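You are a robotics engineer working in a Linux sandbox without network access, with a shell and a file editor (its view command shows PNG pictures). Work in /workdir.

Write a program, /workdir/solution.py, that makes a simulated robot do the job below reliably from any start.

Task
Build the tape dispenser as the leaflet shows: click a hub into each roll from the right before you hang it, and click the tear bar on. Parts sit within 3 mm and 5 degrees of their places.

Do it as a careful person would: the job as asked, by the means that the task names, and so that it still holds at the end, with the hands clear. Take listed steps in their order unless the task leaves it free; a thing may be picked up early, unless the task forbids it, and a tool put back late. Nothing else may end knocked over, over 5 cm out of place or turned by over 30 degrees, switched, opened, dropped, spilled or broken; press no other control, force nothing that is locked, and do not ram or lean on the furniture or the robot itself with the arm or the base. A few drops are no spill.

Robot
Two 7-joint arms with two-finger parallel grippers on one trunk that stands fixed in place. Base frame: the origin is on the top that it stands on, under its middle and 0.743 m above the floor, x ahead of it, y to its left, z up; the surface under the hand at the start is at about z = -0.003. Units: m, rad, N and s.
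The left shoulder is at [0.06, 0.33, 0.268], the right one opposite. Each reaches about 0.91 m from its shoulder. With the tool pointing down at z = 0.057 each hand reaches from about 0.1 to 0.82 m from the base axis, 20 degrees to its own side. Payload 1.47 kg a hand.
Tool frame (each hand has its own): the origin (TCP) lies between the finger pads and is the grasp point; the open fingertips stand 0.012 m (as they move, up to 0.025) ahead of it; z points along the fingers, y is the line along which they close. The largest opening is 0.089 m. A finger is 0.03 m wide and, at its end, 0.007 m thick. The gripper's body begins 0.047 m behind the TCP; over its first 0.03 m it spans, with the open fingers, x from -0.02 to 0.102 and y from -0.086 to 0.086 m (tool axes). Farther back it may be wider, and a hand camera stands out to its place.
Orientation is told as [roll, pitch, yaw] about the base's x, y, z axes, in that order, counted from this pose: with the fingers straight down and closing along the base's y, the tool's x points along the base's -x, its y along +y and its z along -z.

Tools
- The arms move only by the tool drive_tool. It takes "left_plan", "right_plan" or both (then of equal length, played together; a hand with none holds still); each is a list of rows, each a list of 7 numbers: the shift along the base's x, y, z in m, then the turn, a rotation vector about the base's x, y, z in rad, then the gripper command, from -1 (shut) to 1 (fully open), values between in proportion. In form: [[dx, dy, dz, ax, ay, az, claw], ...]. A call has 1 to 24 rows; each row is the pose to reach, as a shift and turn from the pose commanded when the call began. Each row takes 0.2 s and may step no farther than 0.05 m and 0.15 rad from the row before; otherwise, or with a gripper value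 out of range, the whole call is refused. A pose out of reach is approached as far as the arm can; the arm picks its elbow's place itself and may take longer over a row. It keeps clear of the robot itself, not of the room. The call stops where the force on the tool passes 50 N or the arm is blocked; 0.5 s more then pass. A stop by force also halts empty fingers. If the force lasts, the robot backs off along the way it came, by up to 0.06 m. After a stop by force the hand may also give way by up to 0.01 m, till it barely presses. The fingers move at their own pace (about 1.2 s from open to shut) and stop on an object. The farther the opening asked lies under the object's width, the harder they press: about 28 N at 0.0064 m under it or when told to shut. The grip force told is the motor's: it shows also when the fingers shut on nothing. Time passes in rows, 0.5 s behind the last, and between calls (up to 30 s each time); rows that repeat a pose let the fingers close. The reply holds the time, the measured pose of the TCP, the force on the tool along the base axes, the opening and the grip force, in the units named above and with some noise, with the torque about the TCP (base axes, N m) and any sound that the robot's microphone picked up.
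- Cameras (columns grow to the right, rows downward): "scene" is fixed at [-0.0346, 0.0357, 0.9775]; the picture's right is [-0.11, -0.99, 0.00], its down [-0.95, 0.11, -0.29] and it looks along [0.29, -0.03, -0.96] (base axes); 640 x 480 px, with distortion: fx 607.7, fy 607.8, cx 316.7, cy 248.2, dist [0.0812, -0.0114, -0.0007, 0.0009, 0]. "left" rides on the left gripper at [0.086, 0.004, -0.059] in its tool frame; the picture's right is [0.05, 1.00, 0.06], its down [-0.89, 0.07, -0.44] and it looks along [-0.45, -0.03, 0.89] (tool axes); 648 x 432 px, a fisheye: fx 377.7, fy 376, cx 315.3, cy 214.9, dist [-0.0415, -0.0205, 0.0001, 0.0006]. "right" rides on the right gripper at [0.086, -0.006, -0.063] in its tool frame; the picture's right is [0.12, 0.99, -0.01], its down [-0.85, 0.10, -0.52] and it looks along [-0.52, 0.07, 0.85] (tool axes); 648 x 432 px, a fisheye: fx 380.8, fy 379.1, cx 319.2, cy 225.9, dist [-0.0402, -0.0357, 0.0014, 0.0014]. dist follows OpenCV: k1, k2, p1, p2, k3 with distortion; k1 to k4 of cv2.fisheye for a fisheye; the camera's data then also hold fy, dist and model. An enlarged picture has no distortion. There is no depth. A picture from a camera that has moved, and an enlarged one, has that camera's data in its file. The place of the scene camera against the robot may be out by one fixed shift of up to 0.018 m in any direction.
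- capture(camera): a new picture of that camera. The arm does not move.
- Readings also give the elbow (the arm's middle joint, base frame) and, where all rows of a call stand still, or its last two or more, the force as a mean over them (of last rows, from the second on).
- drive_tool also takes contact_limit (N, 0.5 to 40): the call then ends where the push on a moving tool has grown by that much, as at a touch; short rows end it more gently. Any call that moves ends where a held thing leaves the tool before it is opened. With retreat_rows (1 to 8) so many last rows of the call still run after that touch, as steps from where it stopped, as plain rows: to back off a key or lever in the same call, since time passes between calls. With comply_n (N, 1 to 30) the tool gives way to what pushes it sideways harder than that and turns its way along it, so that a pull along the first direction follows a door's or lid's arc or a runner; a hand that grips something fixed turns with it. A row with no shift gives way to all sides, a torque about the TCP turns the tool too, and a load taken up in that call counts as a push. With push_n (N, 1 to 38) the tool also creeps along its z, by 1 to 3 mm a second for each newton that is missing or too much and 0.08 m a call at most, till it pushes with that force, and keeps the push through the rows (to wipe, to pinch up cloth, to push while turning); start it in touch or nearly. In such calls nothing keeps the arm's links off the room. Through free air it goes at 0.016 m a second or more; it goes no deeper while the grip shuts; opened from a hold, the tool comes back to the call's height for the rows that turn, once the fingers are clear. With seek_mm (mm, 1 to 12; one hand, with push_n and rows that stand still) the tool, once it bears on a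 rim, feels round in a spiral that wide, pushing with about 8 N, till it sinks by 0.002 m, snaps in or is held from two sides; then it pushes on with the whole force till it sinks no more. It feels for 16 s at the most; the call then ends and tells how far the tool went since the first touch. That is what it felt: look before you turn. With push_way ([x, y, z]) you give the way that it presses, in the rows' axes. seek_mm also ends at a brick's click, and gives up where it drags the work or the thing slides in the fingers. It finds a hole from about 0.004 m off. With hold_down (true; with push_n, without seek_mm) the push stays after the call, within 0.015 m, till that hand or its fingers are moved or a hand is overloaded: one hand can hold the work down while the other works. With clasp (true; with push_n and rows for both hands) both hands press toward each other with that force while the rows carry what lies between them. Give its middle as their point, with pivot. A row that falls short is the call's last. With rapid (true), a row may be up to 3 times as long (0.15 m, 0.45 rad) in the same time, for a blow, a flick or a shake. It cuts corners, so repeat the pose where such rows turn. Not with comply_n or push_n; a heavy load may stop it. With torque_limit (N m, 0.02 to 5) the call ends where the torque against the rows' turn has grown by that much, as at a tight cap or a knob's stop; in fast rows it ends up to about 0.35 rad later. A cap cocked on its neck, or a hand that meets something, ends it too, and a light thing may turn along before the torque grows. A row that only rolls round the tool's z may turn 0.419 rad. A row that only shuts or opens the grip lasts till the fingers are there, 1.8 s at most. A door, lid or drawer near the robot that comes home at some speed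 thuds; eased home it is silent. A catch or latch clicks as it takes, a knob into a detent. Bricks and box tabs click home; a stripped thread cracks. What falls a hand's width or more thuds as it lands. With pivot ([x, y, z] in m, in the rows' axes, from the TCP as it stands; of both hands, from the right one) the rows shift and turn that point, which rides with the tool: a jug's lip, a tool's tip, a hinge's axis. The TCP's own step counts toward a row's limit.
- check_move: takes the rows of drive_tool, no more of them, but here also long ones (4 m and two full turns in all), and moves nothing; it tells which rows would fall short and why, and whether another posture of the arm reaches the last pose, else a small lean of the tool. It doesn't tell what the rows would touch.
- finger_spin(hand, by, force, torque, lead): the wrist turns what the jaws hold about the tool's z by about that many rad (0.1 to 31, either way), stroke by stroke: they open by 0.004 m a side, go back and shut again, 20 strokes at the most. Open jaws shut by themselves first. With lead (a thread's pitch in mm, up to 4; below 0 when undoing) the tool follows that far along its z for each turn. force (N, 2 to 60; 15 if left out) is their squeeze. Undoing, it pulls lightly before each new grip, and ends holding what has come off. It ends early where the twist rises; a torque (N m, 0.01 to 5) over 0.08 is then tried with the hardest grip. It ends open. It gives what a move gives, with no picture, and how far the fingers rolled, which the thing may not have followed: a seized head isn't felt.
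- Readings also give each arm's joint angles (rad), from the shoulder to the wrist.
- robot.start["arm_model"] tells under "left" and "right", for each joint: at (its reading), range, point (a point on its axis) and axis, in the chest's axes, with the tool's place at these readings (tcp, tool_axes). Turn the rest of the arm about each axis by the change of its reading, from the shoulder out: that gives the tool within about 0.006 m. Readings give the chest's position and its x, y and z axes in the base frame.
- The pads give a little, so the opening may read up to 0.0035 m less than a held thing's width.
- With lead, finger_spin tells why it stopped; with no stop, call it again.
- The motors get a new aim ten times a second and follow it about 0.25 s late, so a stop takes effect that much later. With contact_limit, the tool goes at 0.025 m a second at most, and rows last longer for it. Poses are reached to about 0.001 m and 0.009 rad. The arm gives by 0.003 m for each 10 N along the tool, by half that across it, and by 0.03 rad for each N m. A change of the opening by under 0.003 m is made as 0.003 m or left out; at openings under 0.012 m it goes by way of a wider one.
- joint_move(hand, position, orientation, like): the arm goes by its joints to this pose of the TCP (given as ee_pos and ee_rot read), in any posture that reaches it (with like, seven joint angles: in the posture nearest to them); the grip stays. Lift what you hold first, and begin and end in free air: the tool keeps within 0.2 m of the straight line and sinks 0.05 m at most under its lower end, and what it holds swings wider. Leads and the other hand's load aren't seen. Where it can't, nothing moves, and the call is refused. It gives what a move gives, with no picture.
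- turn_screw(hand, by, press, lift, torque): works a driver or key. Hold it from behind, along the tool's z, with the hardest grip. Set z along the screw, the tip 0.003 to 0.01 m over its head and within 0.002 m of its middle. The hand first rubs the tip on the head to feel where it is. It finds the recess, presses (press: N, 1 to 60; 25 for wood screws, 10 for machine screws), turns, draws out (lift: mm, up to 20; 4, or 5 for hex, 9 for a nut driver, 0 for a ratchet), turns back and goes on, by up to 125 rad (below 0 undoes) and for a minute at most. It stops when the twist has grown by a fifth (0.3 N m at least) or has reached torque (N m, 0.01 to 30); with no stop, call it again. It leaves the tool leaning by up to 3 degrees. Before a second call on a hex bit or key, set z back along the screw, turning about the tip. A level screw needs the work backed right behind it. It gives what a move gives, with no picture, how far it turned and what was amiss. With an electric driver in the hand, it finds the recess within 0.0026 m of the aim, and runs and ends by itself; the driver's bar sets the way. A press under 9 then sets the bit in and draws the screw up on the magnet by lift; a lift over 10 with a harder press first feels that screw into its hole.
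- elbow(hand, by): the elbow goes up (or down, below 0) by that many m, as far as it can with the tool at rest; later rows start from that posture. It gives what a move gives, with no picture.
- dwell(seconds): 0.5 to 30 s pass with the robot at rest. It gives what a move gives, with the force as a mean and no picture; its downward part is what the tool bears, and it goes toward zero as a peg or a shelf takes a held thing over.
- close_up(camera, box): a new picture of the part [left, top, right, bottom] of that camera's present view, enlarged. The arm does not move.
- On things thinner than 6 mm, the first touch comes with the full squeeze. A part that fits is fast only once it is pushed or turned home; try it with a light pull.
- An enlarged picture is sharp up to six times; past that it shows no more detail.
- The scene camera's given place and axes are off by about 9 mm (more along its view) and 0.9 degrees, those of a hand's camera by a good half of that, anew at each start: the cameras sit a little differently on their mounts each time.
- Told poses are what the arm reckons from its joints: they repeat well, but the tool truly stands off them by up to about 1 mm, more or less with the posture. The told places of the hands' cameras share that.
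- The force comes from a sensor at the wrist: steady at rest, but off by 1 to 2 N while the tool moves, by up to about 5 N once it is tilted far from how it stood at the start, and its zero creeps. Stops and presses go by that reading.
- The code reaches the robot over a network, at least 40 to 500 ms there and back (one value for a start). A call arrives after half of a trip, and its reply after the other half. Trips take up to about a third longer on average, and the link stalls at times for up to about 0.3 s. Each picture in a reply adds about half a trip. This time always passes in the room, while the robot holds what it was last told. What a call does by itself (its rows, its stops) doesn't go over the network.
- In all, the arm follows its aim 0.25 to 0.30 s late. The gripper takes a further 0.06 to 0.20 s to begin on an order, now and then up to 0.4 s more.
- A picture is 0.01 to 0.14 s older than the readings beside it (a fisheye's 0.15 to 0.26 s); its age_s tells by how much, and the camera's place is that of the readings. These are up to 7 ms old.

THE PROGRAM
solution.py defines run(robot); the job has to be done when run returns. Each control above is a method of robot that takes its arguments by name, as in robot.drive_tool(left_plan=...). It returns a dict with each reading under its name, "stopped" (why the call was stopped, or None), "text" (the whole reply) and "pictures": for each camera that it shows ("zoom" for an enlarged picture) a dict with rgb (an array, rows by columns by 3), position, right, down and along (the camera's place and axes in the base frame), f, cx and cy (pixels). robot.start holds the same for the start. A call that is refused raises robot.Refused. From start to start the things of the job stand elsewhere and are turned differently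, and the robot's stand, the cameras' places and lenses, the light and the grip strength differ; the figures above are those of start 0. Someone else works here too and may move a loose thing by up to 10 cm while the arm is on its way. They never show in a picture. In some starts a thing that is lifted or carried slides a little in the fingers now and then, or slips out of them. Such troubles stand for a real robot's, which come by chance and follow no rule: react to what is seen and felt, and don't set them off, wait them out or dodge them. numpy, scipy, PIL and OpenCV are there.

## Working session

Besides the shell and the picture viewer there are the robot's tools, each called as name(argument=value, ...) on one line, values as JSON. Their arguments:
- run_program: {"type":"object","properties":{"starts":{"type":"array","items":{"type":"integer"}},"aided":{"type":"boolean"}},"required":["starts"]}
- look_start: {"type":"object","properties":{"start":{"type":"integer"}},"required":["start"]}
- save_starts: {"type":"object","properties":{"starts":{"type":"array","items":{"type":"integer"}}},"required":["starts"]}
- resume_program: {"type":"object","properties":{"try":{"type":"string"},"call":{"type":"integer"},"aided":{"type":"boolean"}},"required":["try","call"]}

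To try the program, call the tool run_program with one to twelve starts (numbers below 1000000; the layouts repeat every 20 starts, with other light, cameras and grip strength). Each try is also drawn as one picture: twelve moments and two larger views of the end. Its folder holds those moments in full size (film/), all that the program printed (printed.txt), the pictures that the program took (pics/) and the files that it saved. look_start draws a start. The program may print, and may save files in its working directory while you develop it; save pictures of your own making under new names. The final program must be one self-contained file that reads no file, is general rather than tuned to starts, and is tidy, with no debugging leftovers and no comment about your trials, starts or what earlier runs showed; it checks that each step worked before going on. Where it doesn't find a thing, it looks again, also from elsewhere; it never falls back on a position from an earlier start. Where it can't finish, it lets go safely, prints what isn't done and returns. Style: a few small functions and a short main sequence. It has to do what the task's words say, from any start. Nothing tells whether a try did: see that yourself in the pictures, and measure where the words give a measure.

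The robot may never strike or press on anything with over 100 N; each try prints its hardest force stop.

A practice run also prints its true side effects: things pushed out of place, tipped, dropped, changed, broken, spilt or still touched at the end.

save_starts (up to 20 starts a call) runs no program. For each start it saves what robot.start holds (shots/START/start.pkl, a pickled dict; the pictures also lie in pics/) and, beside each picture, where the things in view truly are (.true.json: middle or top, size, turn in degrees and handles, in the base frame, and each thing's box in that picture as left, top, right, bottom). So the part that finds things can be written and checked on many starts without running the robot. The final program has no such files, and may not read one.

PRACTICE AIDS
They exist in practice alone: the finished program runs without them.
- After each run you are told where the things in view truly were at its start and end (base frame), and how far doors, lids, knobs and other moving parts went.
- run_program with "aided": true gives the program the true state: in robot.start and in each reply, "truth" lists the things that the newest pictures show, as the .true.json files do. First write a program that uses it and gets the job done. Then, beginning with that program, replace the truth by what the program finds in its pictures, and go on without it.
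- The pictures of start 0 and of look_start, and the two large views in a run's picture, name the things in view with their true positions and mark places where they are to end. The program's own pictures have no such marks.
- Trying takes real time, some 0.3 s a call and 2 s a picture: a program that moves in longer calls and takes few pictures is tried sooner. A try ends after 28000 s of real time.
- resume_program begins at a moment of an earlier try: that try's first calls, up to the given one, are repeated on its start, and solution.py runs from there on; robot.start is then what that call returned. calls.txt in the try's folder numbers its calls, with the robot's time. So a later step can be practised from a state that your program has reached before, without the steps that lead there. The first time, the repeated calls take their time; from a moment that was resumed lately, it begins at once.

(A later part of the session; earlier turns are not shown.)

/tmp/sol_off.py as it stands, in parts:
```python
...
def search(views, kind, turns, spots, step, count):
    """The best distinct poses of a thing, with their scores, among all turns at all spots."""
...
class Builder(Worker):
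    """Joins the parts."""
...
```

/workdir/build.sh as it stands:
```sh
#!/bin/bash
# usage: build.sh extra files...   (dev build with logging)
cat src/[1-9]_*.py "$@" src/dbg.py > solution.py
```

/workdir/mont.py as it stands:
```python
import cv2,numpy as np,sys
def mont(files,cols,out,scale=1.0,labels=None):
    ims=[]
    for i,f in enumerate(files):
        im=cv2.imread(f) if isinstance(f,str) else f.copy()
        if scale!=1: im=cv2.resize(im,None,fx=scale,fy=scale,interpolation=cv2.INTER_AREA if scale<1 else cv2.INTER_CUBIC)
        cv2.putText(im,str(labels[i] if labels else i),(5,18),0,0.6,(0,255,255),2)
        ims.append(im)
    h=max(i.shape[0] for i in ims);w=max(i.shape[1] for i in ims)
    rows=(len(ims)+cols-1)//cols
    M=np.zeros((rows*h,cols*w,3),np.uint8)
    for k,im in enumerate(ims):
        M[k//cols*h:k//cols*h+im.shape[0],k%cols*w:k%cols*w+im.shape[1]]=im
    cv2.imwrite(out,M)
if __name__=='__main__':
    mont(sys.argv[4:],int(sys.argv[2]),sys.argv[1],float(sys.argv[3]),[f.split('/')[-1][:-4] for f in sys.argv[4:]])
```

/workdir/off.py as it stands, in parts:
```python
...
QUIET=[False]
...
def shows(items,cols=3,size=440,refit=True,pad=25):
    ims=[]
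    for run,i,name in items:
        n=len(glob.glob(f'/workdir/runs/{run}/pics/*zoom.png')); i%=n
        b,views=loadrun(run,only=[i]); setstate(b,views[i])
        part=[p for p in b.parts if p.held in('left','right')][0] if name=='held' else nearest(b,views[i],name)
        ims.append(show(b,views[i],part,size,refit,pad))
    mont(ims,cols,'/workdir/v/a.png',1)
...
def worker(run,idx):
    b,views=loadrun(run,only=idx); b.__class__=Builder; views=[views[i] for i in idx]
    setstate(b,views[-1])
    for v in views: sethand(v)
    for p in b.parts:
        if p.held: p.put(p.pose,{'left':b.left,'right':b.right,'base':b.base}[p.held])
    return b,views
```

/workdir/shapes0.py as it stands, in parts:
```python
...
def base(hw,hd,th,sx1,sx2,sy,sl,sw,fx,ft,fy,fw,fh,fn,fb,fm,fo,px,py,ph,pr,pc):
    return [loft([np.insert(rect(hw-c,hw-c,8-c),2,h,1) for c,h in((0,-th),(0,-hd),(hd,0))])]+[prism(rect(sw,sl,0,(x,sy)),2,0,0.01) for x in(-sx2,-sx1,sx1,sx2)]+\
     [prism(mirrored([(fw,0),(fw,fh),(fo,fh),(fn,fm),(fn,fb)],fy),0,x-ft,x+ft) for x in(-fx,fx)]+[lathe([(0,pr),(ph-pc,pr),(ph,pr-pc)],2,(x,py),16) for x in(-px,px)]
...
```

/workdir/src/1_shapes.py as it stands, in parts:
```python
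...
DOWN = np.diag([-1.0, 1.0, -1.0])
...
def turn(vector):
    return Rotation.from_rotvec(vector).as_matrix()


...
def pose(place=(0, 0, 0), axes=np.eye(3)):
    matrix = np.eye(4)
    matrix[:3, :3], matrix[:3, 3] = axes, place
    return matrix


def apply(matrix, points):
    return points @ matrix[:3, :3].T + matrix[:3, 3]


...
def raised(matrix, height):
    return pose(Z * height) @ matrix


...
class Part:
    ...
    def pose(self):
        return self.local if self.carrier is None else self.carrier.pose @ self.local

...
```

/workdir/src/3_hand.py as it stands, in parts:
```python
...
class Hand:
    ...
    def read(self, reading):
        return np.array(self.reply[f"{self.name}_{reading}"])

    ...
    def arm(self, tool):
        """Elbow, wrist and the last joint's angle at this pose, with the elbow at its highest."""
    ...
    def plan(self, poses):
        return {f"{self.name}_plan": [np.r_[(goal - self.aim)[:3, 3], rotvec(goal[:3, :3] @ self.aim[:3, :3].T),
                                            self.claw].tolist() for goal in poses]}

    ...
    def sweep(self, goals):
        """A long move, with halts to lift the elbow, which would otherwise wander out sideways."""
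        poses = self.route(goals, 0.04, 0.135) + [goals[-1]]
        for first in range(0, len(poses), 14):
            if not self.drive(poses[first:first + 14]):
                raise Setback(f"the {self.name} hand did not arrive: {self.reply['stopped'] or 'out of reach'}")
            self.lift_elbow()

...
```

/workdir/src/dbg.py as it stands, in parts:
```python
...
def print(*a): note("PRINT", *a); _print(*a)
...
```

```bash
cd /workdir && python3 - <<'E'
from off import *
b,views=worker('019_start0',[38,39])
h=b.right
print('crank',h.crank,h.bones)
L=b.leaflet.pose; print(L[:3,3],b.base.pose[:3,3])
for p,r in (((.3904,-.4952,.2992),(-.283,-.422,2.319)),((.3747,-.4939,.2988),(-.251,-.442,2.23)),((.3623,-.4939,.2995),(-.23,-.447,2.175))):
    T=pose(p,Rotation.from_euler('xyz',r).as_matrix()@DOWN); print(h.arm(T), apply(T,-0.3*Z))
QUIET[0]=True
shows([('019_start0',i,'held') for i in (34,35,36,37,38,39)]+[('019_start0',i,'held') for i in (28,29,21)],3,420)
E
grep -v "^  " runs/019_start5/log.txt | grep -v "^fits\|^KEYS\|^confirm\|^off\|^compare" | sed -n '/STEP side plate 3/,$p' | cut -c1-170 | awk 'NR<30 || NR>52' | head -90
```

```text
crank [ 0.063 -0.043 -0.247] (np.float64(0.2977561922110101), np.float64(0.35126730562350944))
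[0.537 0.001 0.132] [ 0.279 -0.043  0.015]
(array([ 0.079, -0.346,  0.565]), array([ 0.347, -0.573,  0.541]), np.float64(0.22204237342291003)) [ 0.409 -0.639  0.562]
(array([ 0.069, -0.338,  0.566]), array([ 0.331, -0.571,  0.541]), np.float64(0.2824059131205516)) [ 0.392 -0.638  0.561]
(array([ 0.061, -0.33 ,  0.566]), array([ 0.318, -0.568,  0.543]), np.float64(0.31330452502478917)) [ 0.378 -0.637  0.563]
STEP side plate 3
chose left 0.020 [0.374 0.153 0.070] [0.005 -0.002 0] 2.922
chose left 0.003 [0.314 -0.055 0.070] [-0 0.005 0] 0.247
hold side plate 0.769 0.890 [-1.364 0.404 -0.790] [-1.377 0.404 32.599] [0.016 0.929 -0.004]
hold side plate 0.850 0.842 [-0.022 -0.042 -0.310] [-1.307 0.457 32.206] [0.015 0.929 -0.007]
SHORT side plate [0.072 0.251 7.643]
SOUGHT side plate [1.986 -1.470 7.483]
PRINT Setback: the side plate does not go into its place.
chose left 0.069 [0.303 -0.058 0.066] [0.082 -0.336 0] 0.231
hold side plate 0.884 0.837 [-0.603 -0.576 0.337] [-1.332 0.015 32.377] [0.009 0.929 0.005]
hold side plate 0.836 0.781 [-0.764 -0.540 0.266] [-1.445 -0.572 32.224] [-0.006 0.929 0.007]
SHORT side plate [-0.504 0.180 7.604]
SOUGHT side plate [0.890 -2.383 7.573]
PRINT Setback: the side plate does not go into its place.
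chose left 0.061 [0.325 -0.052 0.066] [-0.088 0.332 0] -2.886
hold side plate 0.617 0.570 [-1.123 0.587 0.386] [-1.907 0.183 32.324] [0 0.929 -0.004]
hold side plate 0.593 0.703 [1.433 -0.189 3.111] [-0.581 0.183 35.971] [0.001 0.929 0.001]
hold side plate 0.654 0.564 [0.958 0.187 -0.817] [0.466 -0.001 32.922] [-0 0.929 0.001]
SHORT side plate [-0.485 -0.199 -0.177]
INSPECT side plate [0.420 0.068 -0.250] 0.297
STEP side plate 4
chose left 0.043 [0.384 0.198 0.069] [0.011 -0.006 0] 2.916
chose left 0.007 [0.305 -0.016 0.070] [0.002 0.001 -0] 0.245
hold side plate 0.779 0.839 [-1.578 -0.011 -0.868] [-1.100 -0.011 32.835] [0.001 0.929 -0]
hold side plate 0.809 0.819 [-0.647 0.485 0.135] [-0.954 0.627 32.551] [0.025 0.928 -0.008]
SHORT side plate [0.081 0.120 8.434]
SOUGHT side plate [1.484 1.004 8.132]
PRINT Setback: the side plate does not go into its place.
chose left 0.070 [0.293 -0.020 0.066] [0.077 -0.357 0] 0.207
hold tear bar 0.841 0.850 [-0.628 -1.105 -2.860] [-0.613 -0.736 15.138] [-0.929 0.005 -0.001]
SHORT tear bar [0.226 -0.832 2.089]
CLICK tear bar True 27.613
INSPECT tear bar [1.490 -0.164 -3.479] 4.266
PRINT Setback: the tear bar does not sit in its place.
chose left 0.906 [0.421 -0.049 0.039] [0.040 0.119 -0] 1.810
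chose left 0.379 [0.420 -0.050 0.039] [-0.006 -0.003 0] -1.331
hold tear bar 0.830 0.828 [0.435 -0.373 2.288] [0.550 -0.373 16.576] [-0.929 0.001 0.014]
hold tear bar 0.890 0.893 [0.469 -0.111 -0.183] [0.701 -0.197 16.676] [-0.929 0.001 0.011]
SHORT tear bar [0.390 0.183 1.964]
CLICK tear bar True 24.237
INSPECT tear bar [-0.367 0.318 -1.475] 1.963
STEP hub of the silver roll
reach left [0.448 -0.215 0.044] left hand would fall short: row 5, 6 (row 5: joint 7 at its end (1 is at the shoulder); short by 0.017 m and 2.217 rad; another posture of
reach left [0.448 -0.211 0.046] left hand would fall short: row 5, 6 (row 5: joint 7 at its end (1 is at the shoulder); short by 0.016 m and 2.147 rad; another posture of
chose left 1.929 [0.448 -0.211 0.046] [-0.252 -0.034 0] -1.435
reach right [0.352 -0.307 0.040] right hand would fall short: row 5, 6 (row 5: the arm would meet the robot's body; short by 0.009 m and 0.873 rad; another posture of the
chose right 0.500 [0.460 -0.292 0.040] [-0.004 -0.001 0] 1.709
meet 3.944 [0.360 -0.050 0.205] [-0.893 -0.142 0.426]
hold hub 0.505 0.411 [-0.669 -0.574 -0.230] [20.097 -0.574 13.885] [-0.929 -0.002 -0.007]
hold silver roll 0.927 0.542 [-0.610 0.057 0.164] [-2.486 0.057 9.675] [0.902 -0.012 -0.220]
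hold hub 0.382 0.233 [1.286 -0.150 -0.919] [20.937 -0.565 13.459] [-0.929 -0.016 -0.010]
PRINT Setback: the hub is not in the hand as it should be.
found hub [0.463 -0.312 0.025] [-0.024 0.012 0.928]
reach right [0.460 -0.292 0.039] right hand would fall short: row 5, 6 (row 5: joint 2, 7 at its end (1 is at the shoulder); short by 0.005 m and 0.593 rad; another postu
reach right [0.353 -0.307 0.040] right hand would fall short: row 5, 6 (row 5: joint 2, 7 at its end (1 is at the shoulder); short by 0.004 m and 0.454 rad; another postu
chose right 0.541 [0.353 -0.307 0.040] [-0.019 -0.003 0] 1.720
meet 4.181 [0.360 0 0.205] [-0.897 -0.145 0.417]
hold hub 0.411 0.365 [-0.447 -0.193 0.105] [19.869 -0.193 14.487] [-0.929 0.004 -0.018]
hold silver roll 0.948 0.513 [0.994 1.179 -1.592] [-2.431 -0.081 9.462] [0.899 -0.013 -0.235]
hold hub 0.424 0.345 [1.336 -0.328 -1.222] [21.210 -0.408 13.333] [-0.929 0.005 0.009]
hold silver roll 0.910 0.910 [1.448 1.037 -0.987] [-2.289 -0.069 9.693] [0.897 -0.007 -0.241]
hold hub 0.399 0.246 [1.664 -0.337 -1.201] [22.802 -0.672 11.767] [-0.914 -0.022 0.165]
PRINT Setback: the hub is not in the hand as it should be.
found hub [0.355 -0.326 0.024] [0.040 -0.012 0.928]
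reach right [0.460 -0.291 0.038] right hand would fall short: row 5, 6 (row 5: joint 2, 7 at its end (1 is at the shoulder); short by 0.005 m and 0.576 rad; another postu
reach right [0.353 -0.306 0.039] right hand would fall short: row 5, 6 (row 5: joint 2, 7 at its end (1 is at the shoulder); short by 0.003 m and 0.401 rad; another postu
chose right 0.500 [0.460 -0.291 0.038] [-0.002 -0 0] 1.719
meet 4.214 [0.300 -0.050 0.205] [-0.890 -0.132 0.436]
hold hub 0.431 0.362 [-0.063 -0.098 -0.202] [20.457 -0.098 14.630] [-0.929 -0.011 -0.013]
hold silver roll 0.925 0.483 [0.034 -0.083 0.763] [-2.448 -0.215 9.564] [0.897 -0.007 -0.241]
hold hub 0.447 0.446 [2.074 -0.311 -1.376] [22.225 -0.181 13.567] [-0.929 -0.004 0.016]
hold silver roll 0.905 0.901 [0.433 1.298 -0.110] [-2.669 0.008 9.947] [0.897 -0.009 -0.240]
hold hub 0.381 0.227 [-0.293 -0.279 0.669] [21.542 -0.422 14.298] [-0.927 0.001 -0.052]
PRINT Setback: the hub is not in the hand as it should be.
found hub [0.463 -0.312 0.025] [-0.024 0.031 0.928]
reach right [0.460 -0.291 0.039] right hand would fall short: row 5, 6 (row 5: joint 2, 7 at its end (1 is at the shoulder); short by 0.005 m and 0.593 rad; another postu
reach right [0.352 -0.307 0.038] right hand would fall short: row 5, 6 (row 5: joint 2, 7 at its end (1 is at the shoulder); short by 0.004 m and 0.454 rad; another postu
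chose right 0.549 [0.352 -0.307 0.038] [-0.021 -0.003 0] 1.722
meet 4.331 [0.360 -0.050 0.205] [-0.253 0.219 0.942]
hold hub 0.558 0.333 [-0.645 -0.651 0.008] [19.182 -0.651 15.180] [-0.929 -0.005 -0.014]
hold silver roll 0.953 0.403 [0.855 0.048 0.200] [-2.204 0.061 10.057] [0.902 -0.001 -0.222]
hold hub 0.530 0.318 [1.115 -0.067 -0.683] [20.014 -0.424 14.838] [-0.928 -0.034 0.003]
hold silver roll 0.953 0.953 [0.123 1.089 0.358] [-2.480 -0.015 10.311] [0.902 -0.001 -0.221]
SHORT hub [-2.301 0.360 -0.103]
CLICK hub True 22.570
STEP silver roll
reach left [0.328 -0.108 0.068] left hand would fall short: row 6, 7 (row 6: joint 2, 7 at its end (1 is at the shoulder); short by 0.002 m and 0.471 rad; another posture
reach left [0.331 -0.108 0.067] left hand would fall short: row 6, 7 (row 6: joint 2, 7 at its end (1 is at the shoulder); short by 0.002 m and 0.506 rad; another posture
reach left [0.333 -0.107 0.065] left hand would fall short: row 6, 7 (row 6: joint 2, 7 at its end (1 is at the shoulder); short by 0.002 m and 0.576 rad; another posture
PRINT Setback: no hand gets there.
```

View /workdir/v/a.png

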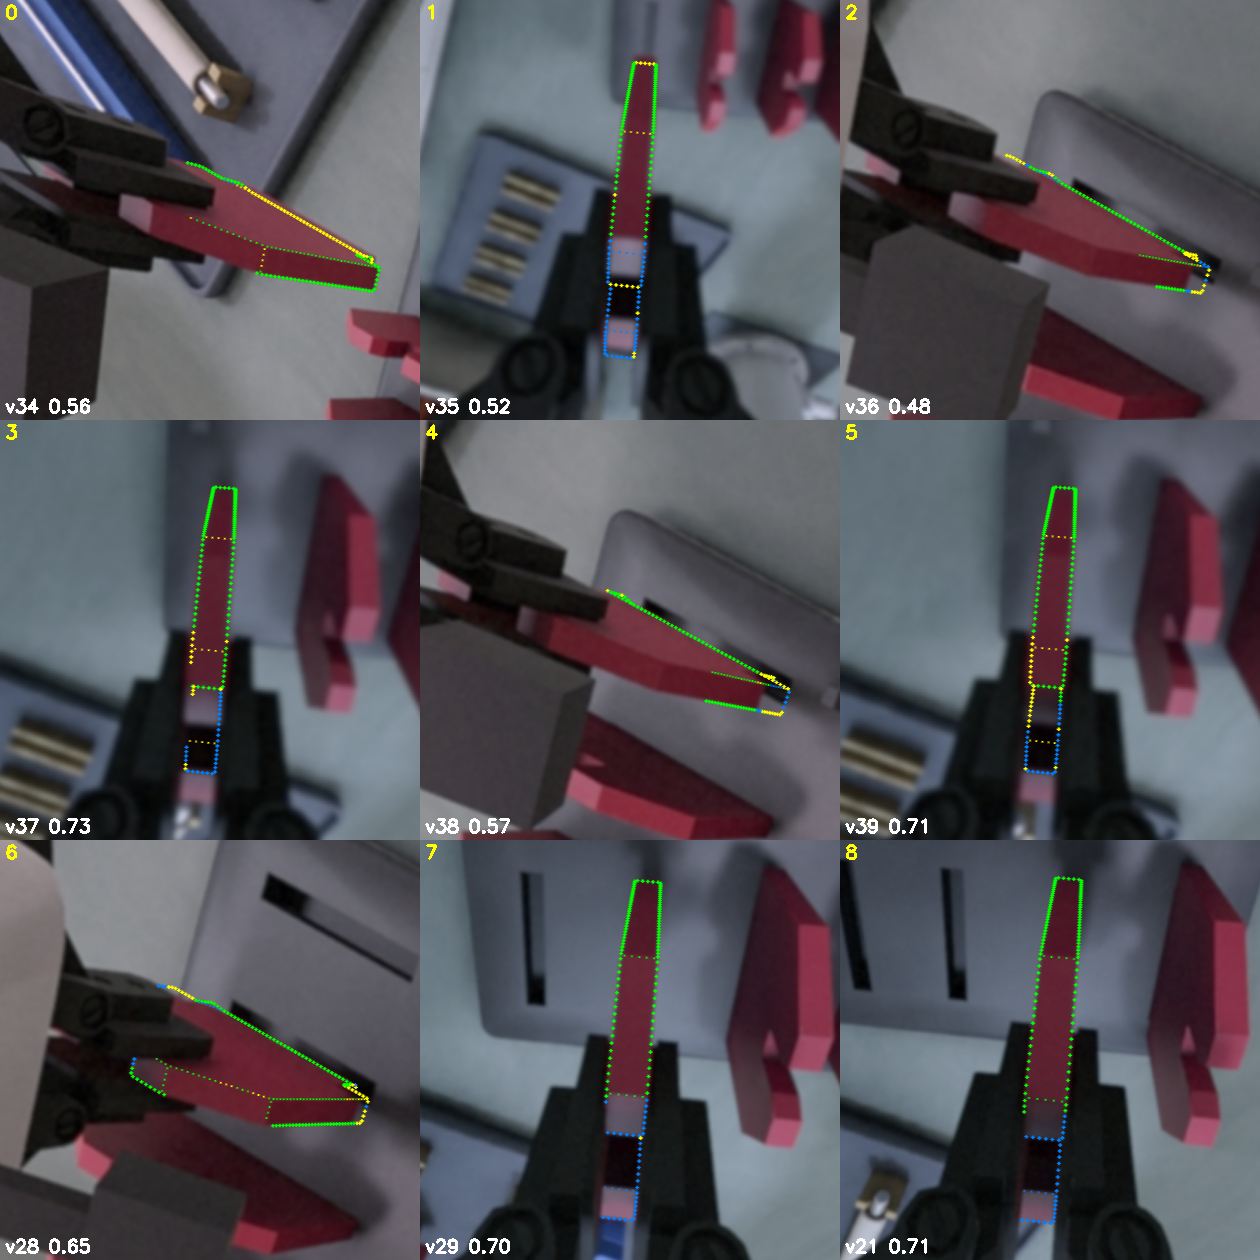

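```bash
cd /workdir && sed -n '/STEP side plate 3/,/PRINT/p' runs/019_start5/log.txt | grep -v "^fits" | tail -22 | cut -c1-260;  grep -B3 "^hold hub" runs/019_start5/log.txt | grep view | tr '\n' ' '; grep -B6 "^INSPECT" runs/019_start5/log.txt | grep "view\|INSPECT" | tr '\n' ' '
```

```text
confirm base [0.894 0.826] [656 804] [-0.169 0.370 -0.144 0.905 -2.062 -0.498]
compare [0.763 0.846] [841 956] [0.309 0.158 -0.214 0.478 -1.348 0.514] [-0.112 0.070 0.084 -1.754 3.569 -0.074]
off [12.115 -0.365 110.124] [-0.001 -0.369 0.019]
  #173 l 282.300 [302.200 -58.100 195.700] [0.003 -0.361 0.224] F [-0.1, -0.1, -0.3] w 7.600 q [0.6, -0.1, 0.6, 2.2, -0.4, 0.9, -1.5] 
  #174 l 287.600 [302.500 -57.300 88.100] [0.003 -0.360 0.224] F [-0.1, -0.3, -0.1] w 7.600 q [0.6, 0.2, 0.6, 2.3, -0.7, 0.7, -1.2] {'contact_limit': 8}
  view 40 right
  view 41 left
hold side plate 0.850 0.842 [-0.022 -0.042 -0.310] [-1.307 0.457 32.206] [0.015 0.929 -0.007]
confirm base [0.892 0.876] [615 611] [-0.740 -0.483 0.033 1.862 -0.617 1.495]
compare [0.809 0.867] [728 761] [0.447 0.247 -0.071 0.764 -0.630 0.410] [-0.614 -0.002 -0.048 2.840 -13.506 -0.140]
off [-0.124 -1.016 -0.213] [-0.003 0.014 -0.006]
  #177 l 290.700 [303.200 -57.800 78.400] [0.005 -0.345 0.229] F [0.0, -0.1, -0.4] w 7.600 q [0.6, 0.2, 0.5, 2.3, -0.7, 0.7, -1.2] 
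  #178 l 292.100 [302.400 -58 77.700] [0.002 -0.353 0.231] F [-0.3, 0.6, -0.1] w 7.600 q [0.6, 0.2, 0.5, 2.3, -0.7, 0.7, -1.2] 
  #179 l 293.500 [303.400 -58.100 78.800] [0.007 -0.341 0.229] F [-0.5, 1.0, -0.2] w 7.600 q [0.6, 0.2, 0.5, 2.3, -0.7, 0.7, -1.2] 
  #180 l 294.900 [302.400 -57.900 78.300] [0.005 -0.346 0.230] F [-0.2, 1.9, 0.3] w 7.600 q [0.6, 0.2, 0.5, 2.3, -0.7, 0.7, -1.2] 
KEYS {'stopped in row 6 (left hand)': "the force on the tool changed by as much as was asked; the commanded pose now lies on the row's line, as far along as the tool got"}
  #181 l 296.900 [302.500 -58.200 73.700] [0.003 -0.346 0.230] F [-0.4, 1.1, 0.4] w 7.600 q [0.6, 0.2, 0.5, 2.3, -0.7, 0.7, -1.2] {'contact_limit': 8} stopped in row 6 (left hand): the force on the tool changed by as much as was asked; the commanded pose now l
SHORT side plate [0.072 0.251 7.643]
  #182 l 314.300 [303.100 -55.100 73.400] [-0.031 -0.359 0.243] F [-2.8, -2.2, 10.1] w 7.600 q [0.6, 0.2, 0.5, 2.3, -0.8, 0.7, -1.2] {'push_n': 10, 'seek_mm': 3, 'push_way': [-0.0008400531756400882, 0.003719502210051145, -0.9999927297805576]} the left tool wen
SOUGHT side plate [1.986 -1.470 7.483]
  #183 l 316.200 [304.100 -55.600 83.600] [0.002 -0.351 0.229] F [1.0, -3.0, 0.2] w 7.600 q [0.6, 0.2, 0.6, 2.3, -0.7, 0.7, -1.2] 
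PRINT Setback: the side plate does not go into its place.
  view 103 right   view 105 right   view 111 right   view 113 right   view 115 right   view 121 right   view 123 right   view 125 right   view 131 right   view 133 right   view 26 right   view 27 left INSPECT side plate [-0.013 0.268 -0.587] 0.363   view 34 right   view 35 left INSPECT side plate [0.260 0.096 -0.155] 0.463   view 52 right   view 53 left INSPECT side plate [0.420 0.068 -0.250] 0.297   view 72 right   view 73 left INSPECT side plate [-0.052 -0.125 -0.024] 1.042   view 80 right   view 81 left INSPECT guide roller [-0.230 0.073 0.436] 0.113   view 88 left   view 89 right INSPECT tear bar [1.490 -0.164 -3.479] 4.266   view 96 right   view 97 left INSPECT tear bar [-0.367 0.318 -1.475] 1.963 
```

```bash
cd /workdir && python3 - <<'E'
from off import *
QUIET[0]=True
r='019_start5'
shows([(r,i,'held') for i in (38,39,40,41)]+[(r,72,'base'),(r,73,'base'),(r,89,'bar'),(r,103,'hub'),(r,105,'hub'),(r,104,'hub'),(r,133,'hub'),(r,132,'hub')],4,340)
E
```

```text
(no output)
```

View /workdir/v/a.png

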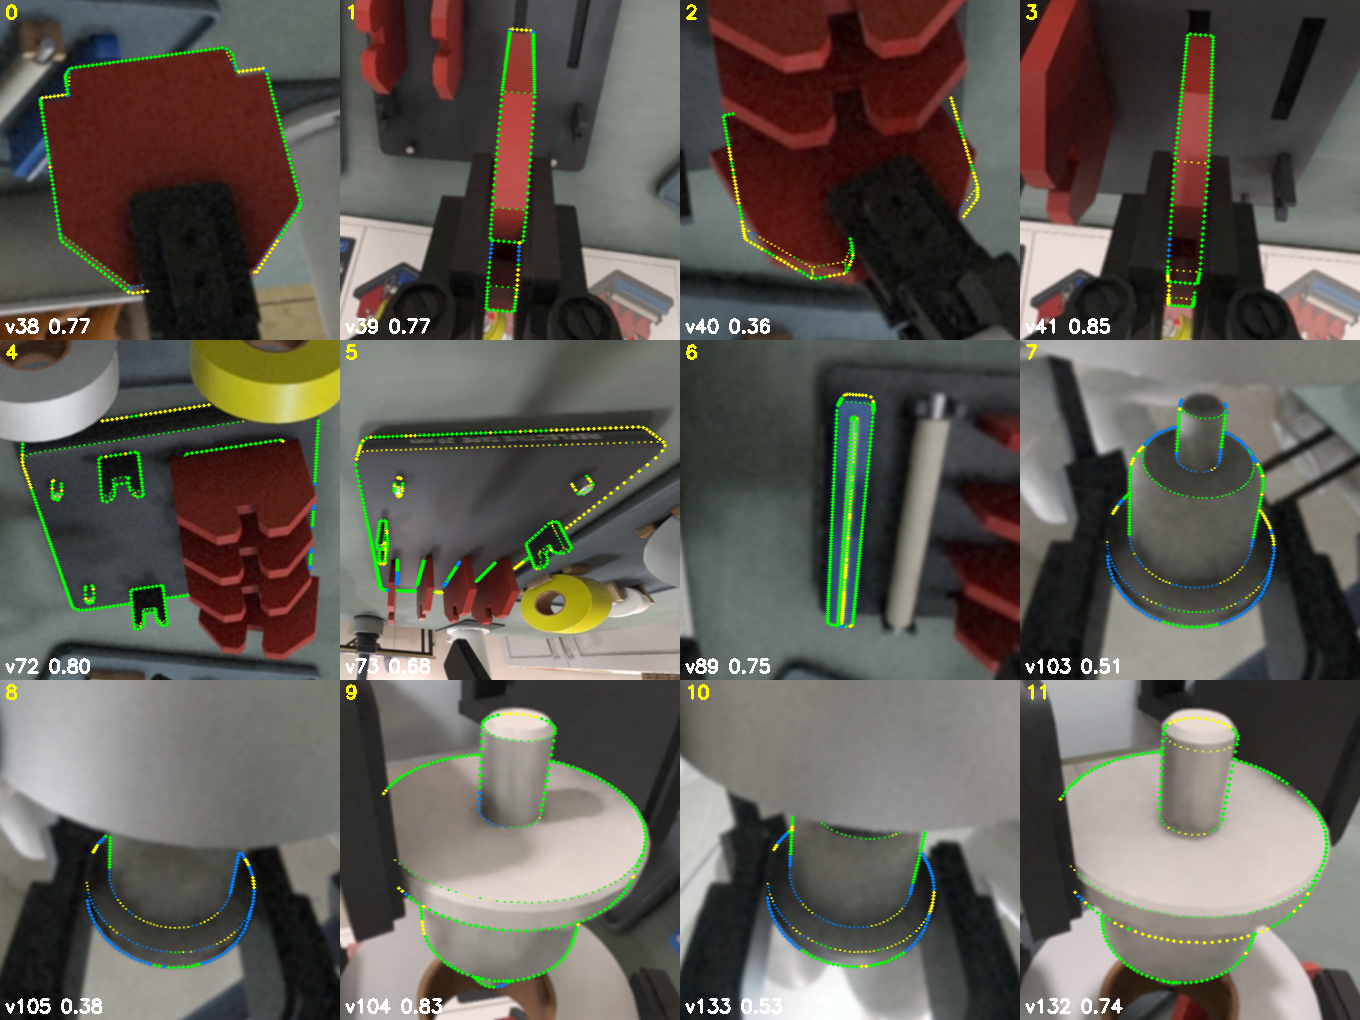

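```bash
cd /workdir && grep -B7 -A22 "SHORT tear bar" runs/019_start0/log.txt | grep "^  #" | cut -c1-105,150-330 | head -24; sed -n '/SHORT hub/,/STEP silver/p' runs/019_start5/log.txt | cut -c1-140; grep -c elbow runs/019_start5/log.txt; grep "^  #" runs/019_start5/log.txt | head -32 | cut -c1-150
```

```text
  #213 l 338.100 [293.500 -113.600 59.700] [0.024 0.440 -2.794] F [-0.6, -0.4, -0.7] w 17.600 q [0.6, 0.5
  #214 l 339.400 [294.100 -113 61.500] [0.021 0.452 -2.796] F [-2.1, 0.1, 2.8] w 17.600 q [0.6, 0.5, 0.7,
  #215 l 340.600 [294.200 -113.800 61.300] [0.024 0.445 -2.792] F [-2.5, -0.7, 4.6] w 17.600 q [0.6, 0.5,
  #216 l 341.900 [294 -113.500 61.100] [0.024 0.447 -2.796] F [-2.9, -0.3, 6.4] w 17.600 q [0.6, 0.5, 0.7
  #217 l 343.500 [293.200 -113.100 59.200] [0.019 0.443 -2.798] F [-2.5, 0.1, 1.6] w 17.600 q [0.6, 0.5, 8} stopped in row 5 (left hand): the force on the tool changed by as much as was asked; the commanded pose now lies on the row's line, as far along as th
  #218 l 347 [292.700 -113.300 48.800] [0.012 0.454 -2.812] F [0.3, 1.0, 2.1] w 17.600 q [0.6, 0.5, 0.7, ': 3, 'push_way': [-0.003881578922283712, -0.0013432970123141584, -0.9999915644135244]} the left tool went since the first touch: [-0.0004, -0.0002, -0.0101] stopped in row 2 (left 
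  #219 l 348.700 [292.800 -113.400 48.800] [0.014 0.454 -2.812] F [0.6, 0.5, -0.1] w 28.200 q [0.6, 0.5, 
  #220 l 350.700 [293.100 -114.400 74.900] [0.014 0.454 -2.812] F [0.7, 0.1, -0.3] w 28.200 q [0.6, 0.4, 
  #221 l 352.300 [293.100 -114.500 74.800] [0.014 0.454 -2.812] F [0.7, 0.1, -0.2] w 4.500 q [0.6, 0.4, 0
  #222 l 353.400 [293.200 -114.500 71.400] [0.012 0.454 -2.812] F [0.8, 0.5, -0.2] w 4.500 q [0.6, 0.4, 0
  #223 l 354.400 [293.400 -114.500 68.800] [0.014 0.454 -2.812] F [0.9, 0.6, 1.4] w 4.500 q [0.6, 0.5, 0.
  #224 l 355.400 [293.300 -114.700 68.700] [0.012 0.455 -2.814] F [0.2, 2.7, 6.9] w 4.800 q [0.6, 0.5, 0.
  #225 l 357 [293.100 -113.900 68.400] [0.016 0.455 -2.810] F [-1.5, 6.8, 14.2] w 2.900 q [0.6, 0.4, 0.7,
  #226 l 358.100 [293.100 -114 68.300] [0.016 0.457 -2.810] F [-2.6, 9.7, 20.4] w 2.900 q [0.6, 0.5, 0.7,
  #227 l 359.100 [292.700 -113.900 67.300] [0.012 0.459 -2.812] F [-3.7, 14.2, 26.6] w 2.900 q [0.6, 0.5,
  #228 l 360.800 [292.600 -112.800 70.100] [0.017 0.454 -2.808] F [0.0, 2.3, -10.7] w 2.900 q [0.6, 0.4, 
  #229 l 363.300 [292.700 -112.700 70.100] [0.017 0.454 -2.810] F [0.8, 0.3, 0.0] w 28.200 q [0.6, 0.4, 0
  #230 l 364.900 [263.100 -123 137.300] [0.017 0.454 -2.810] F [0.7, 0.3, 0.0] w 28.200 q [0.6, 0.3, 0.8,
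  #231 l 367.100 [263.200 -123.100 137.300] [0.017 0.454 -2.810] F [0.7, 0.2, 0.0] w 89 q [0.6, 0.3, 0.8,
SHORT hub [-2.301 0.360 -0.103]
  #606 r 1090.700 [365.500 -71.700 176.700] [-1.023 -1.229 2.557] F [-4.7, 1.1, -0.6] w 50.100 q [0.6, -0.0, -0.5, 2.7, 1.6, 1.3, 0.2] 
  #607 r 1092.300 [362.300 -69.100 188.600] [-1.026 -1.225 2.557] F [0.0, -0.5, 0.1] w 51.200 q [0.6, -0.1, -0.5, 2.7, 1.6, 1.3, 0.2] 
  #608 r 1094.400 [362.600 -69.200 188.600] [-1.028 -1.225 2.557] F [0.0, -0.4, 0.2] w 16 q [0.6, -0.1, -0.5, 2.7, 1.6, 1.3, 0.2] 
  #609 r 1095.600 [363.600 -70 185.900] [-1.028 -1.225 2.557] F [-0.3, -0.7, 0.5] w 16 q [0.6, -0.1, -0.5, 2.7, 1.6, 1.3, 0.2] 
  #610 r 1096.900 [364.400 -70.300 182.600] [-1.028 -1.225 2.557] F [0.1, -0.3, 0.2] w 16 q [0.6, -0.1, -0.5, 2.7, 1.7, 1.3, 0.2] 
  #611 r 1098.100 [365 -70.700 180.900] [-1.026 -1.227 2.557] F [-1.1, 0.3, 1.8] w 16 q [0.6, -0.1, -0.5, 2.7, 1.7, 1.3, 0.2] 
  #612 r 1099.300 [365.400 -71.300 179.500] [-1.037 -1.227 2.569] F [-2.8, 1.1, 5.9] w 16 q [0.6, -0.1, -0.5, 2.7, 1.7, 1.3, 0.2] 
  #613 r 1100.600 [366 -70.800 178.100] [-1.044 -1.229 2.578] F [-4.0, 1.3, 8.9] w 16 q [0.6, -0.0, -0.5, 2.7, 1.7, 1.3, 0.2] 
  #614 r 1101.800 [366.300 -70.500 176.400] [-1.051 -1.229 2.585] F [-4.5, 1.6, 11.6] w 16 q [0.6, -0.0, -0.5, 2.7, 1.7, 1.3, 0.1] 
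  #615 r 1103 [366.300 -70.500 174.500] [-1.063 -1.231 2.599] F [-5.9, 2.8, 14.9] w 16 q [0.6, -0.0, -0.5, 2.7, 1.7, 1.3, 0.1] 
  #616 r 1104.200 [367.300 -70.400 173] [-1.075 -1.232 2.614] F [-7.6, 3.2, 18.5] w 16 q [0.6, 0.0, -0.5, 2.7, 1.7, 1.4, 0.1] 
  #617 r 1105.400 [367.800 -70.200 171.400] [-1.075 -1.234 2.613] F [-8.0, 3.9, 21.0] w 16.500 q [0.6, 0.0, -0.5, 2.7, 1.7, 1.4, 0.1]  heard
CLICK hub True 22.570
  #618 r 1107.700 [362.700 -68.700 188.700] [-1.026 -1.225 2.557] F [0.2, -0.8, 0.1] w 16 q [0.6, -0.1, -0.4, 2.7, 1.6, 1.3, 0.2] 
  #619 r 1109.500 [362.900 -68.800 188.700] [-1.028 -1.225 2.557] F [0.1, -0.7, 0.1] w 30 q [0.6, -0.1, -0.4, 2.7, 1.6, 1.3, 0.2] 
  #620 l 1111.300 [413 5.600 166.800] [-1.019 1.175 0.007] F [0.6, -0.4, -0.5] w 74.500 q [0.3, 0.5, -0.1, 2.1, 1.3, 1.6, -2.9] 
  #621 r 1113.100 [358.500 -138.400 201.100] [-1.028 -1.225 2.557] F [-0.1, -0.2, 0.0] w 30 q [0.4, -0.2, -0.6, 2.8, 1.4, 1.4, 0.2] 
  #622 r 1114.400 [358.400 -138 225.700] [-1.028 -1.225 2.557] F [-0.1, -0.5, 0.0] w 30 q [0.5, -0.3, -0.6, 2.8, 1.3, 1.3, 0.3] 
  #623 r 1116.800 [358.500 -138 225.500] [-1.028 -1.225 2.557] F [-0.1, -0.5, 0.1] w 88.800 q [0.5, -0.3, -0.6, 2.8, 1.3, 1.3, 0.3] 
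STEP silver roll
19
  #1 l 1.100 [420.300 192.500 300.400] [0 0 -0.004] F [0.1, 0.0, -0.3] w 88.800 q [1.3, -0.5, -0.7, 2.1, -0.3, 1.4, -2.5] 
  #2 elbow left [0.025 0.354 0.563]
  #3 l 5 [359.400 40.100 299.300] [0.002 0.051 0.040] F [0.0, -0.1, 0.0] w 88.800 q [0.6, -0.2, 0.1, 2.0, 0.1, 1.3, -2.4] 
  #5 l 7.200 [309.900 120.200 299.700] [0.050 0.396 0.133] F [0.3, 0.1, 0.0] w 88.800 q [0.6, -0.2, -0.0, 2.1, 0.2, 1.7, -2.5] 
  #7 l 9.500 [359.700 260.500 299.200] [0.106 0.386 0.284] F [0.2, -0.3, -0.1] w 88.800 q [0.4, -0.2, -0.2, 2.1, 0.0, 1.7, -2.7] 
  #9 r 11.700 [416.400 -201.100 300.200] [0.002 0 -0.001] F [0.0, -0.1, 0.0] w 88.800 q [1.1, -0.4, -0.7, 2.2, -0.3, 1.3, -2.5] 
  #10 elbow right [0.041 -0.405 0.556]
  #11 r 15 [359.500 -39 300.200] [-0.005 0.047 -0.038] F [0.2, 0.1, 0.2] w 88.800 q [1.1, -0.2, -0.3, 2.0, -0.0, 1.3, -2.3] 
  #13 r 17.200 [309.100 -120 300.100] [-0.051 0.401 -0.129] F [0.0, -0.1, 0.0] w 88.800 q [1.0, -0.3, -0.4, 2.1, 0.1, 1.6, -2.4] 
  #15 r 19.400 [360 -259.900 300] [-0.107 0.385 -0.285] F [0.1, -0.2, 0.0] w 88.800 q [0.9, -0.3, -0.6, 2.1, -0.0, 1.7, -2.6] 
  #17 l 30.600 [339.300 150 299.600] [0.107 0.243 0.056] F [0.0, 0.0, -0.2] w 88.800 q [0.5, -0.3, -0.0, 2.1, 0.0, 1.6, -2.6] 
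  #19 r 34.100 [390 -359.700 299.500] [0.065 0.157 -0.757] F [0.2, -0.2, 0.2] w 88.800 q [0.7, -0.6, -0.7, 2.2, -0.2, 1.4, -2.3] 
  #20 elbow right [-0.019 -0.373 0.552]
  #36 l 73.500 [368.600 188.600 208.200] [0.234 -0.115 1.735] F [0.3, -0.3, -0.1] w 88.800 q [0.3, -0.2, 0.1, 2.3, 0.1, 1.3, -1.0] 
  #37 l 76.600 [389 214.900 145.200] [-0.007 -0.253 2.921] F [0.1, -0.2, 0.1] w 88.800 q [0.2, -0.1, 0.1, 2.4, 0.0, 1.1, 0.1] 
  #39 l 78.600 [402.900 272.800 109.100] [-0.005 -0.253 2.929] F [0.2, 0.0, -0.1] w 88.800 q [0.1, -0.0, 0.1, 2.4, -0.0, 1.0, -0.0] 
  #41 l 81.500 [402.500 272.400 108.900] [-0.007 -0.260 2.930] F [0.1, -0.1, -0.1] w 17.600 q [0.1, -0.0, 0.1, 2.4, -0.0, 1.0, -0.0] 
  #42 l 82.900 [400.800 273.100 101.900] [-0.003 -0.252 2.929] F [0.1, 0.0, 0.1] w 17.600 q [0.1, -0.0, 0.1, 2.4, -0.0, 1.0, -0.0] 
  #43 l 85.600 [393.700 274.400 71.800] [0 -0.255 2.924] F [-0.2, -0.2, -0.1] w 17.600 q [0.1, 0.0, 0.1, 2.5, -0.0, 0.9, -0.0] {'contact_limit': 6}
  #44 l 87.600 [394 274.100 72] [0 -0.255 2.922] F [0.0, -0.2, 0.1] w 7.600 q [0.1, 0.0, 0.1, 2.5, -0.0, 0.9, -0.0] 
  #45 l 89.200 [394 274.400 97.100] [0 -0.255 2.922] F [0.1, -0.1, -0.5] w 7.600 q [0.1, -0.0, 0.1, 2.5, -0.0, 1.0, -0.0] 
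  #47 r 93.500 [411.300 -359.800 300.200] [-0.241 0.084 -2.405] F [0.0, -0.3, 0.3] w 88.800 q [0.0, -0.3, -0.2, 2.1, 0.1, 1.5, -0.9] 
  #48 r 97.100 [433.600 -359.500 299.800] [-0.054 -0.340 2.138] F [0.0, 0.0, 0.1] w 88.800 q [-0.2, -0.2, -0.1, 2.0, 0.3, 1.5, 0.7] 
  #49 r 99.100 [439.900 -359.400 300.100] [0.131 -0.350 1.600] F [0.1, -0.4, -0.1] w 88.800 q [-0.2, -0.2, -0.1, 2.0, 0.3, 1.5, 1.2] 
  #50 l 102.700 [363.900 86.600 200.800] [0.016 -0.059 1.697] F [0.2, -0.2, -0.5] w 7.600 q [0.4, -0.2, 0.2, 2.3, 0.0, 1.1, -0.8] 
  #51 l 106.300 [328.300 -134 200.800] [-0.003 -0.251 0.250] F [0.0, 0.0, -0.2] w 7.600 q [0.7, 0.2, 0.5, 1.9, -0.4, 1.0, -1.5] 
  #52 l 107.300 [328.200 -134 200.600] [-0.003 -0.251 0.251] F [0.1, 0.0, -0.3] w 7.600 q [0.7, 0.2, 0.5, 1.9, -0.4, 1.0, -1.5] 
  #55 l 110.400 [318.900 -137.400 196.800] [0.003 -0.627 0.211] F [0.1, 0.0, -0.3] w 7.600 q [0.9, 0.2, 0.5, 1.9, -0.8, 1.1, -1.2] 
  #56 l 115.800 [318.500 -137.300 89.100] [0.004 -0.625 0.211] F [0.0, 0.1, -0.2] w 7.600 q [0.9, 0.4, 0.4, 2.0, -1.0, 1.0, -1.0] {'contact_limit': 8}
  #59 l 118.400 [319.900 -137.200 79.500] [0.009 -0.623 0.206] F [-0.6, 1.3, -0.4] w 7.600 q [0.9, 0.5, 0.4, 2.0, -1.0, 1.0, -0.9] 
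  #60 l 119.800 [318.300 -137.400 78.900] [0 -0.623 0.220] F [-1.3, 1.9, -0.1] w 7.600 q [0.9, 0.5, 0.4, 2.0, -1.0, 1.0, -0.9] 
  #61 l 121.200 [318.800 -137.100 79.400] [-0.001 -0.621 0.215] F [-1.3, 3.3, 0.5] w 7.600 q [0.9, 0.5, 0.4, 2.0, -1.0, 1.0, -0.9] 
```

```bash
cd /workdir && cat > src/t_reach.py <<'E'
def run(robot):
    import re
    b = Builder(robot); out = []
    def T(h, r, bearing, z, yaw, lean, about=None):
        d = np.array([np.cos(bearing), np.sin(bearing), 0]); s = (about or h).shoulder
        return pose(s * (1, 1, 0) + d * r + Z * z, turn(np.cross(Z, d) * lean) @ turn(Z * yaw) @ DOWN)
    def probe(h, tag, poses):
        text = robot.check_move(**h.plan(poses))["text"]
        m = re.search(r"\(row (\d+): ([^;]*);", text)
        out.append((h.name, tag, poses, int(m[1]) if m else None, m[2] if m else "", h.mate.pose, h.mate.read("elbow")))
    for h in b.hands:
        h.sweep([raised(h.aim, 0.03)]); h.sweep([T(h, 0.33, h.side * 0.25, 0.3, h.side * 0.9, 0)])
    for h in b.hands:
        bearing = -h.side * 0.2
        for q7 in (-2.3, -1.5, -0.7, 0, 0.7, 1.5, 2.3):
            yaw = bearing + h.side * (pi + q7)
            h.sweep([T(h, 0.3, bearing, 0.2, yaw, 0)])
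            for z in (0.04, 0.15):
                for lean in (0, 0.25, 0.5):
                    probe(h, ("own", q7, z, lean), [T(h, r, bearing, z, yaw, lean) for r in np.arange(0.3, 0.075, -0.01)])
        for q7 in (2.6, 1.3, 0, -1.3, -2.6):
            yaw = -h.side * 1.1 + h.side * (pi + q7)
            h.sweep([T(h, 0.36, h.side * 0.9, 0.2, yaw, 0, h.mate)])
            for z in (0.04, 0.16):
                for bearing in (1.2, 0.7, 0.3):
                    probe(h, ("cross", q7, z, bearing), [T(h, 0.33, h.side * 1.0, z, yaw, 0, h.mate)] + [T(h, r, h.side * bearing, z, yaw, 0, h.mate) for r in np.arange(0.28, 0.075, -0.01)])
        h.sweep([T(h, 0.33, h.side * 0.25, 0.3, h.side * 0.9, 0)])
    pickle.dump(out, open("reach.pkl", "wb"))
E
./build.sh src/t_reach.py; grep -m3 -n "^chose\|found side" runs/019_start5/log.txt; grep -m2 "^chose" runs/019_start5/log.txt
```

```text
31:found side plate [0.394 0.244 0.037] [0.018 -0.009 0.929]
33:found side plate [0.387 0.277 0.036] [0.005 0.001 0.929]
35:found side plate [0.385 0.199 0.035] [0.011 -0.003 0.929]
chose left 0.329 [0.393 0.276 0.072] [0.059 0.244 -0] 2.924
chose left 0.033 [0.328 -0.134 0.073] [0.063 -0.243 0] 0.252
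```

run_program(starts=[10])

```text
start 10: the program ran to its end; ended at 103 s after 184 calls; force stops 0; side effects: none; picture: runs/020_start10/film.png
truly, at the start (base frame, m): tape dispenser base middle [0.256, -0.089, 0.015], turned -72.0 degrees; side plate middle [0.414, 0.231, 0.034], turned 91.0 degrees; side plate middle [0.403, 0.182, 0.034], turned 82.0 degrees; side plate middle [0.406, 0.096, 0.034], turned 87.0 degrees; side plate middle [0.392, 0.069, 0.034], turned 83.0 degrees; guide roller middle [0.314, 0.152, 0.013], turned 173.0 degrees; yellow reflective tape roll middle [0.242, -0.309, 0.037], turned 2.0 degrees; silver reflective tape roll middle [0.355, -0.306, 0.037], turned 2.0 degrees; tear bar middle [0.262, 0.166, 0.012], turned 94.0 degrees; tape hub middle [0.359, -0.408, 0.024], turned 2.0 degrees; tape hub middle [0.246, -0.411, 0.024], turned 2.0 degrees; tape dispenser leaflet middle [0.583, -0.044, 0.125], turned -94.0 degrees; dispenser parts tray middle [0.339, 0.149, 0.005], turned -97.0 degrees; reflective tape tray middle [0.301, -0.361, 0.01], turned -88.0 degrees; small orange t-shirt middle [0.479, 0.456, 0.028], its own corners (two of the hem, then the upper outer ends) [[0.45, 0.448, -0.002], [0.476, 0.438, -0.003], [0.54, 0.368, -0.003], [0.47, 0.556, -0.002]], the middle of its top edge [0.523, 0.483, -0.002], 20% lying open
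truly, at the end (base frame, m): tape dispenser base middle [0.256, -0.089, 0.015], turned -72.0 degrees; side plate middle [0.414, 0.231, 0.034], turned 91.0 degrees; side plate middle [0.403, 0.182, 0.034], turned 82.0 degrees; side plate middle [0.406, 0.096, 0.034], turned 87.0 degrees; side plate middle [0.392, 0.069, 0.034], turned 83.0 degrees; guide roller middle [0.314, 0.152, 0.013], turned 173.0 degrees; yellow reflective tape roll middle [0.242, -0.309, 0.037], turned 2.0 degrees; silver reflective tape roll middle [0.355, -0.306, 0.037], turned 2.0 degrees; tear bar middle [0.262, 0.166, 0.012], turned 94.0 degrees; tape hub middle [0.359, -0.408, 0.024], turned 2.0 degrees; tape hub middle [0.246, -0.411, 0.024], turned 2.0 degrees; small orange t-shirt middle [0.308, 0.476, 0.028], its own corners (two of the hem, then the upper outer ends) [[0.225, 0.465, -0.001], [0.293, 0.48, -0.002], [0.349, 0.37, -0.003], [0.253, 0.552, -0.003]], the middle of its top edge [0.383, 0.447, 0.001], 20% lying open; ironing tub middle [0.391, 0.461, 0.035], turned -92.0 degrees; small orange t-shirt middle [0.479, 0.456, 0.028], its own corners (two of the hem, then the upper outer ends) [[0.45, 0.448, -0.002], [0.476, 0.438, -0.003], [0.54, 0.368, -0.003], [0.47, 0.556, -0.002]], the middle of its top edge [0.523, 0.483, -0.002], 20% lying open; reflective tape tray middle [0.301, -0.361, 0.01], turned -88.0 degrees; dispenser parts tray middle [0.339, 0.149, 0.005], turned -97.0 degrees
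real 103 cpu 1
```

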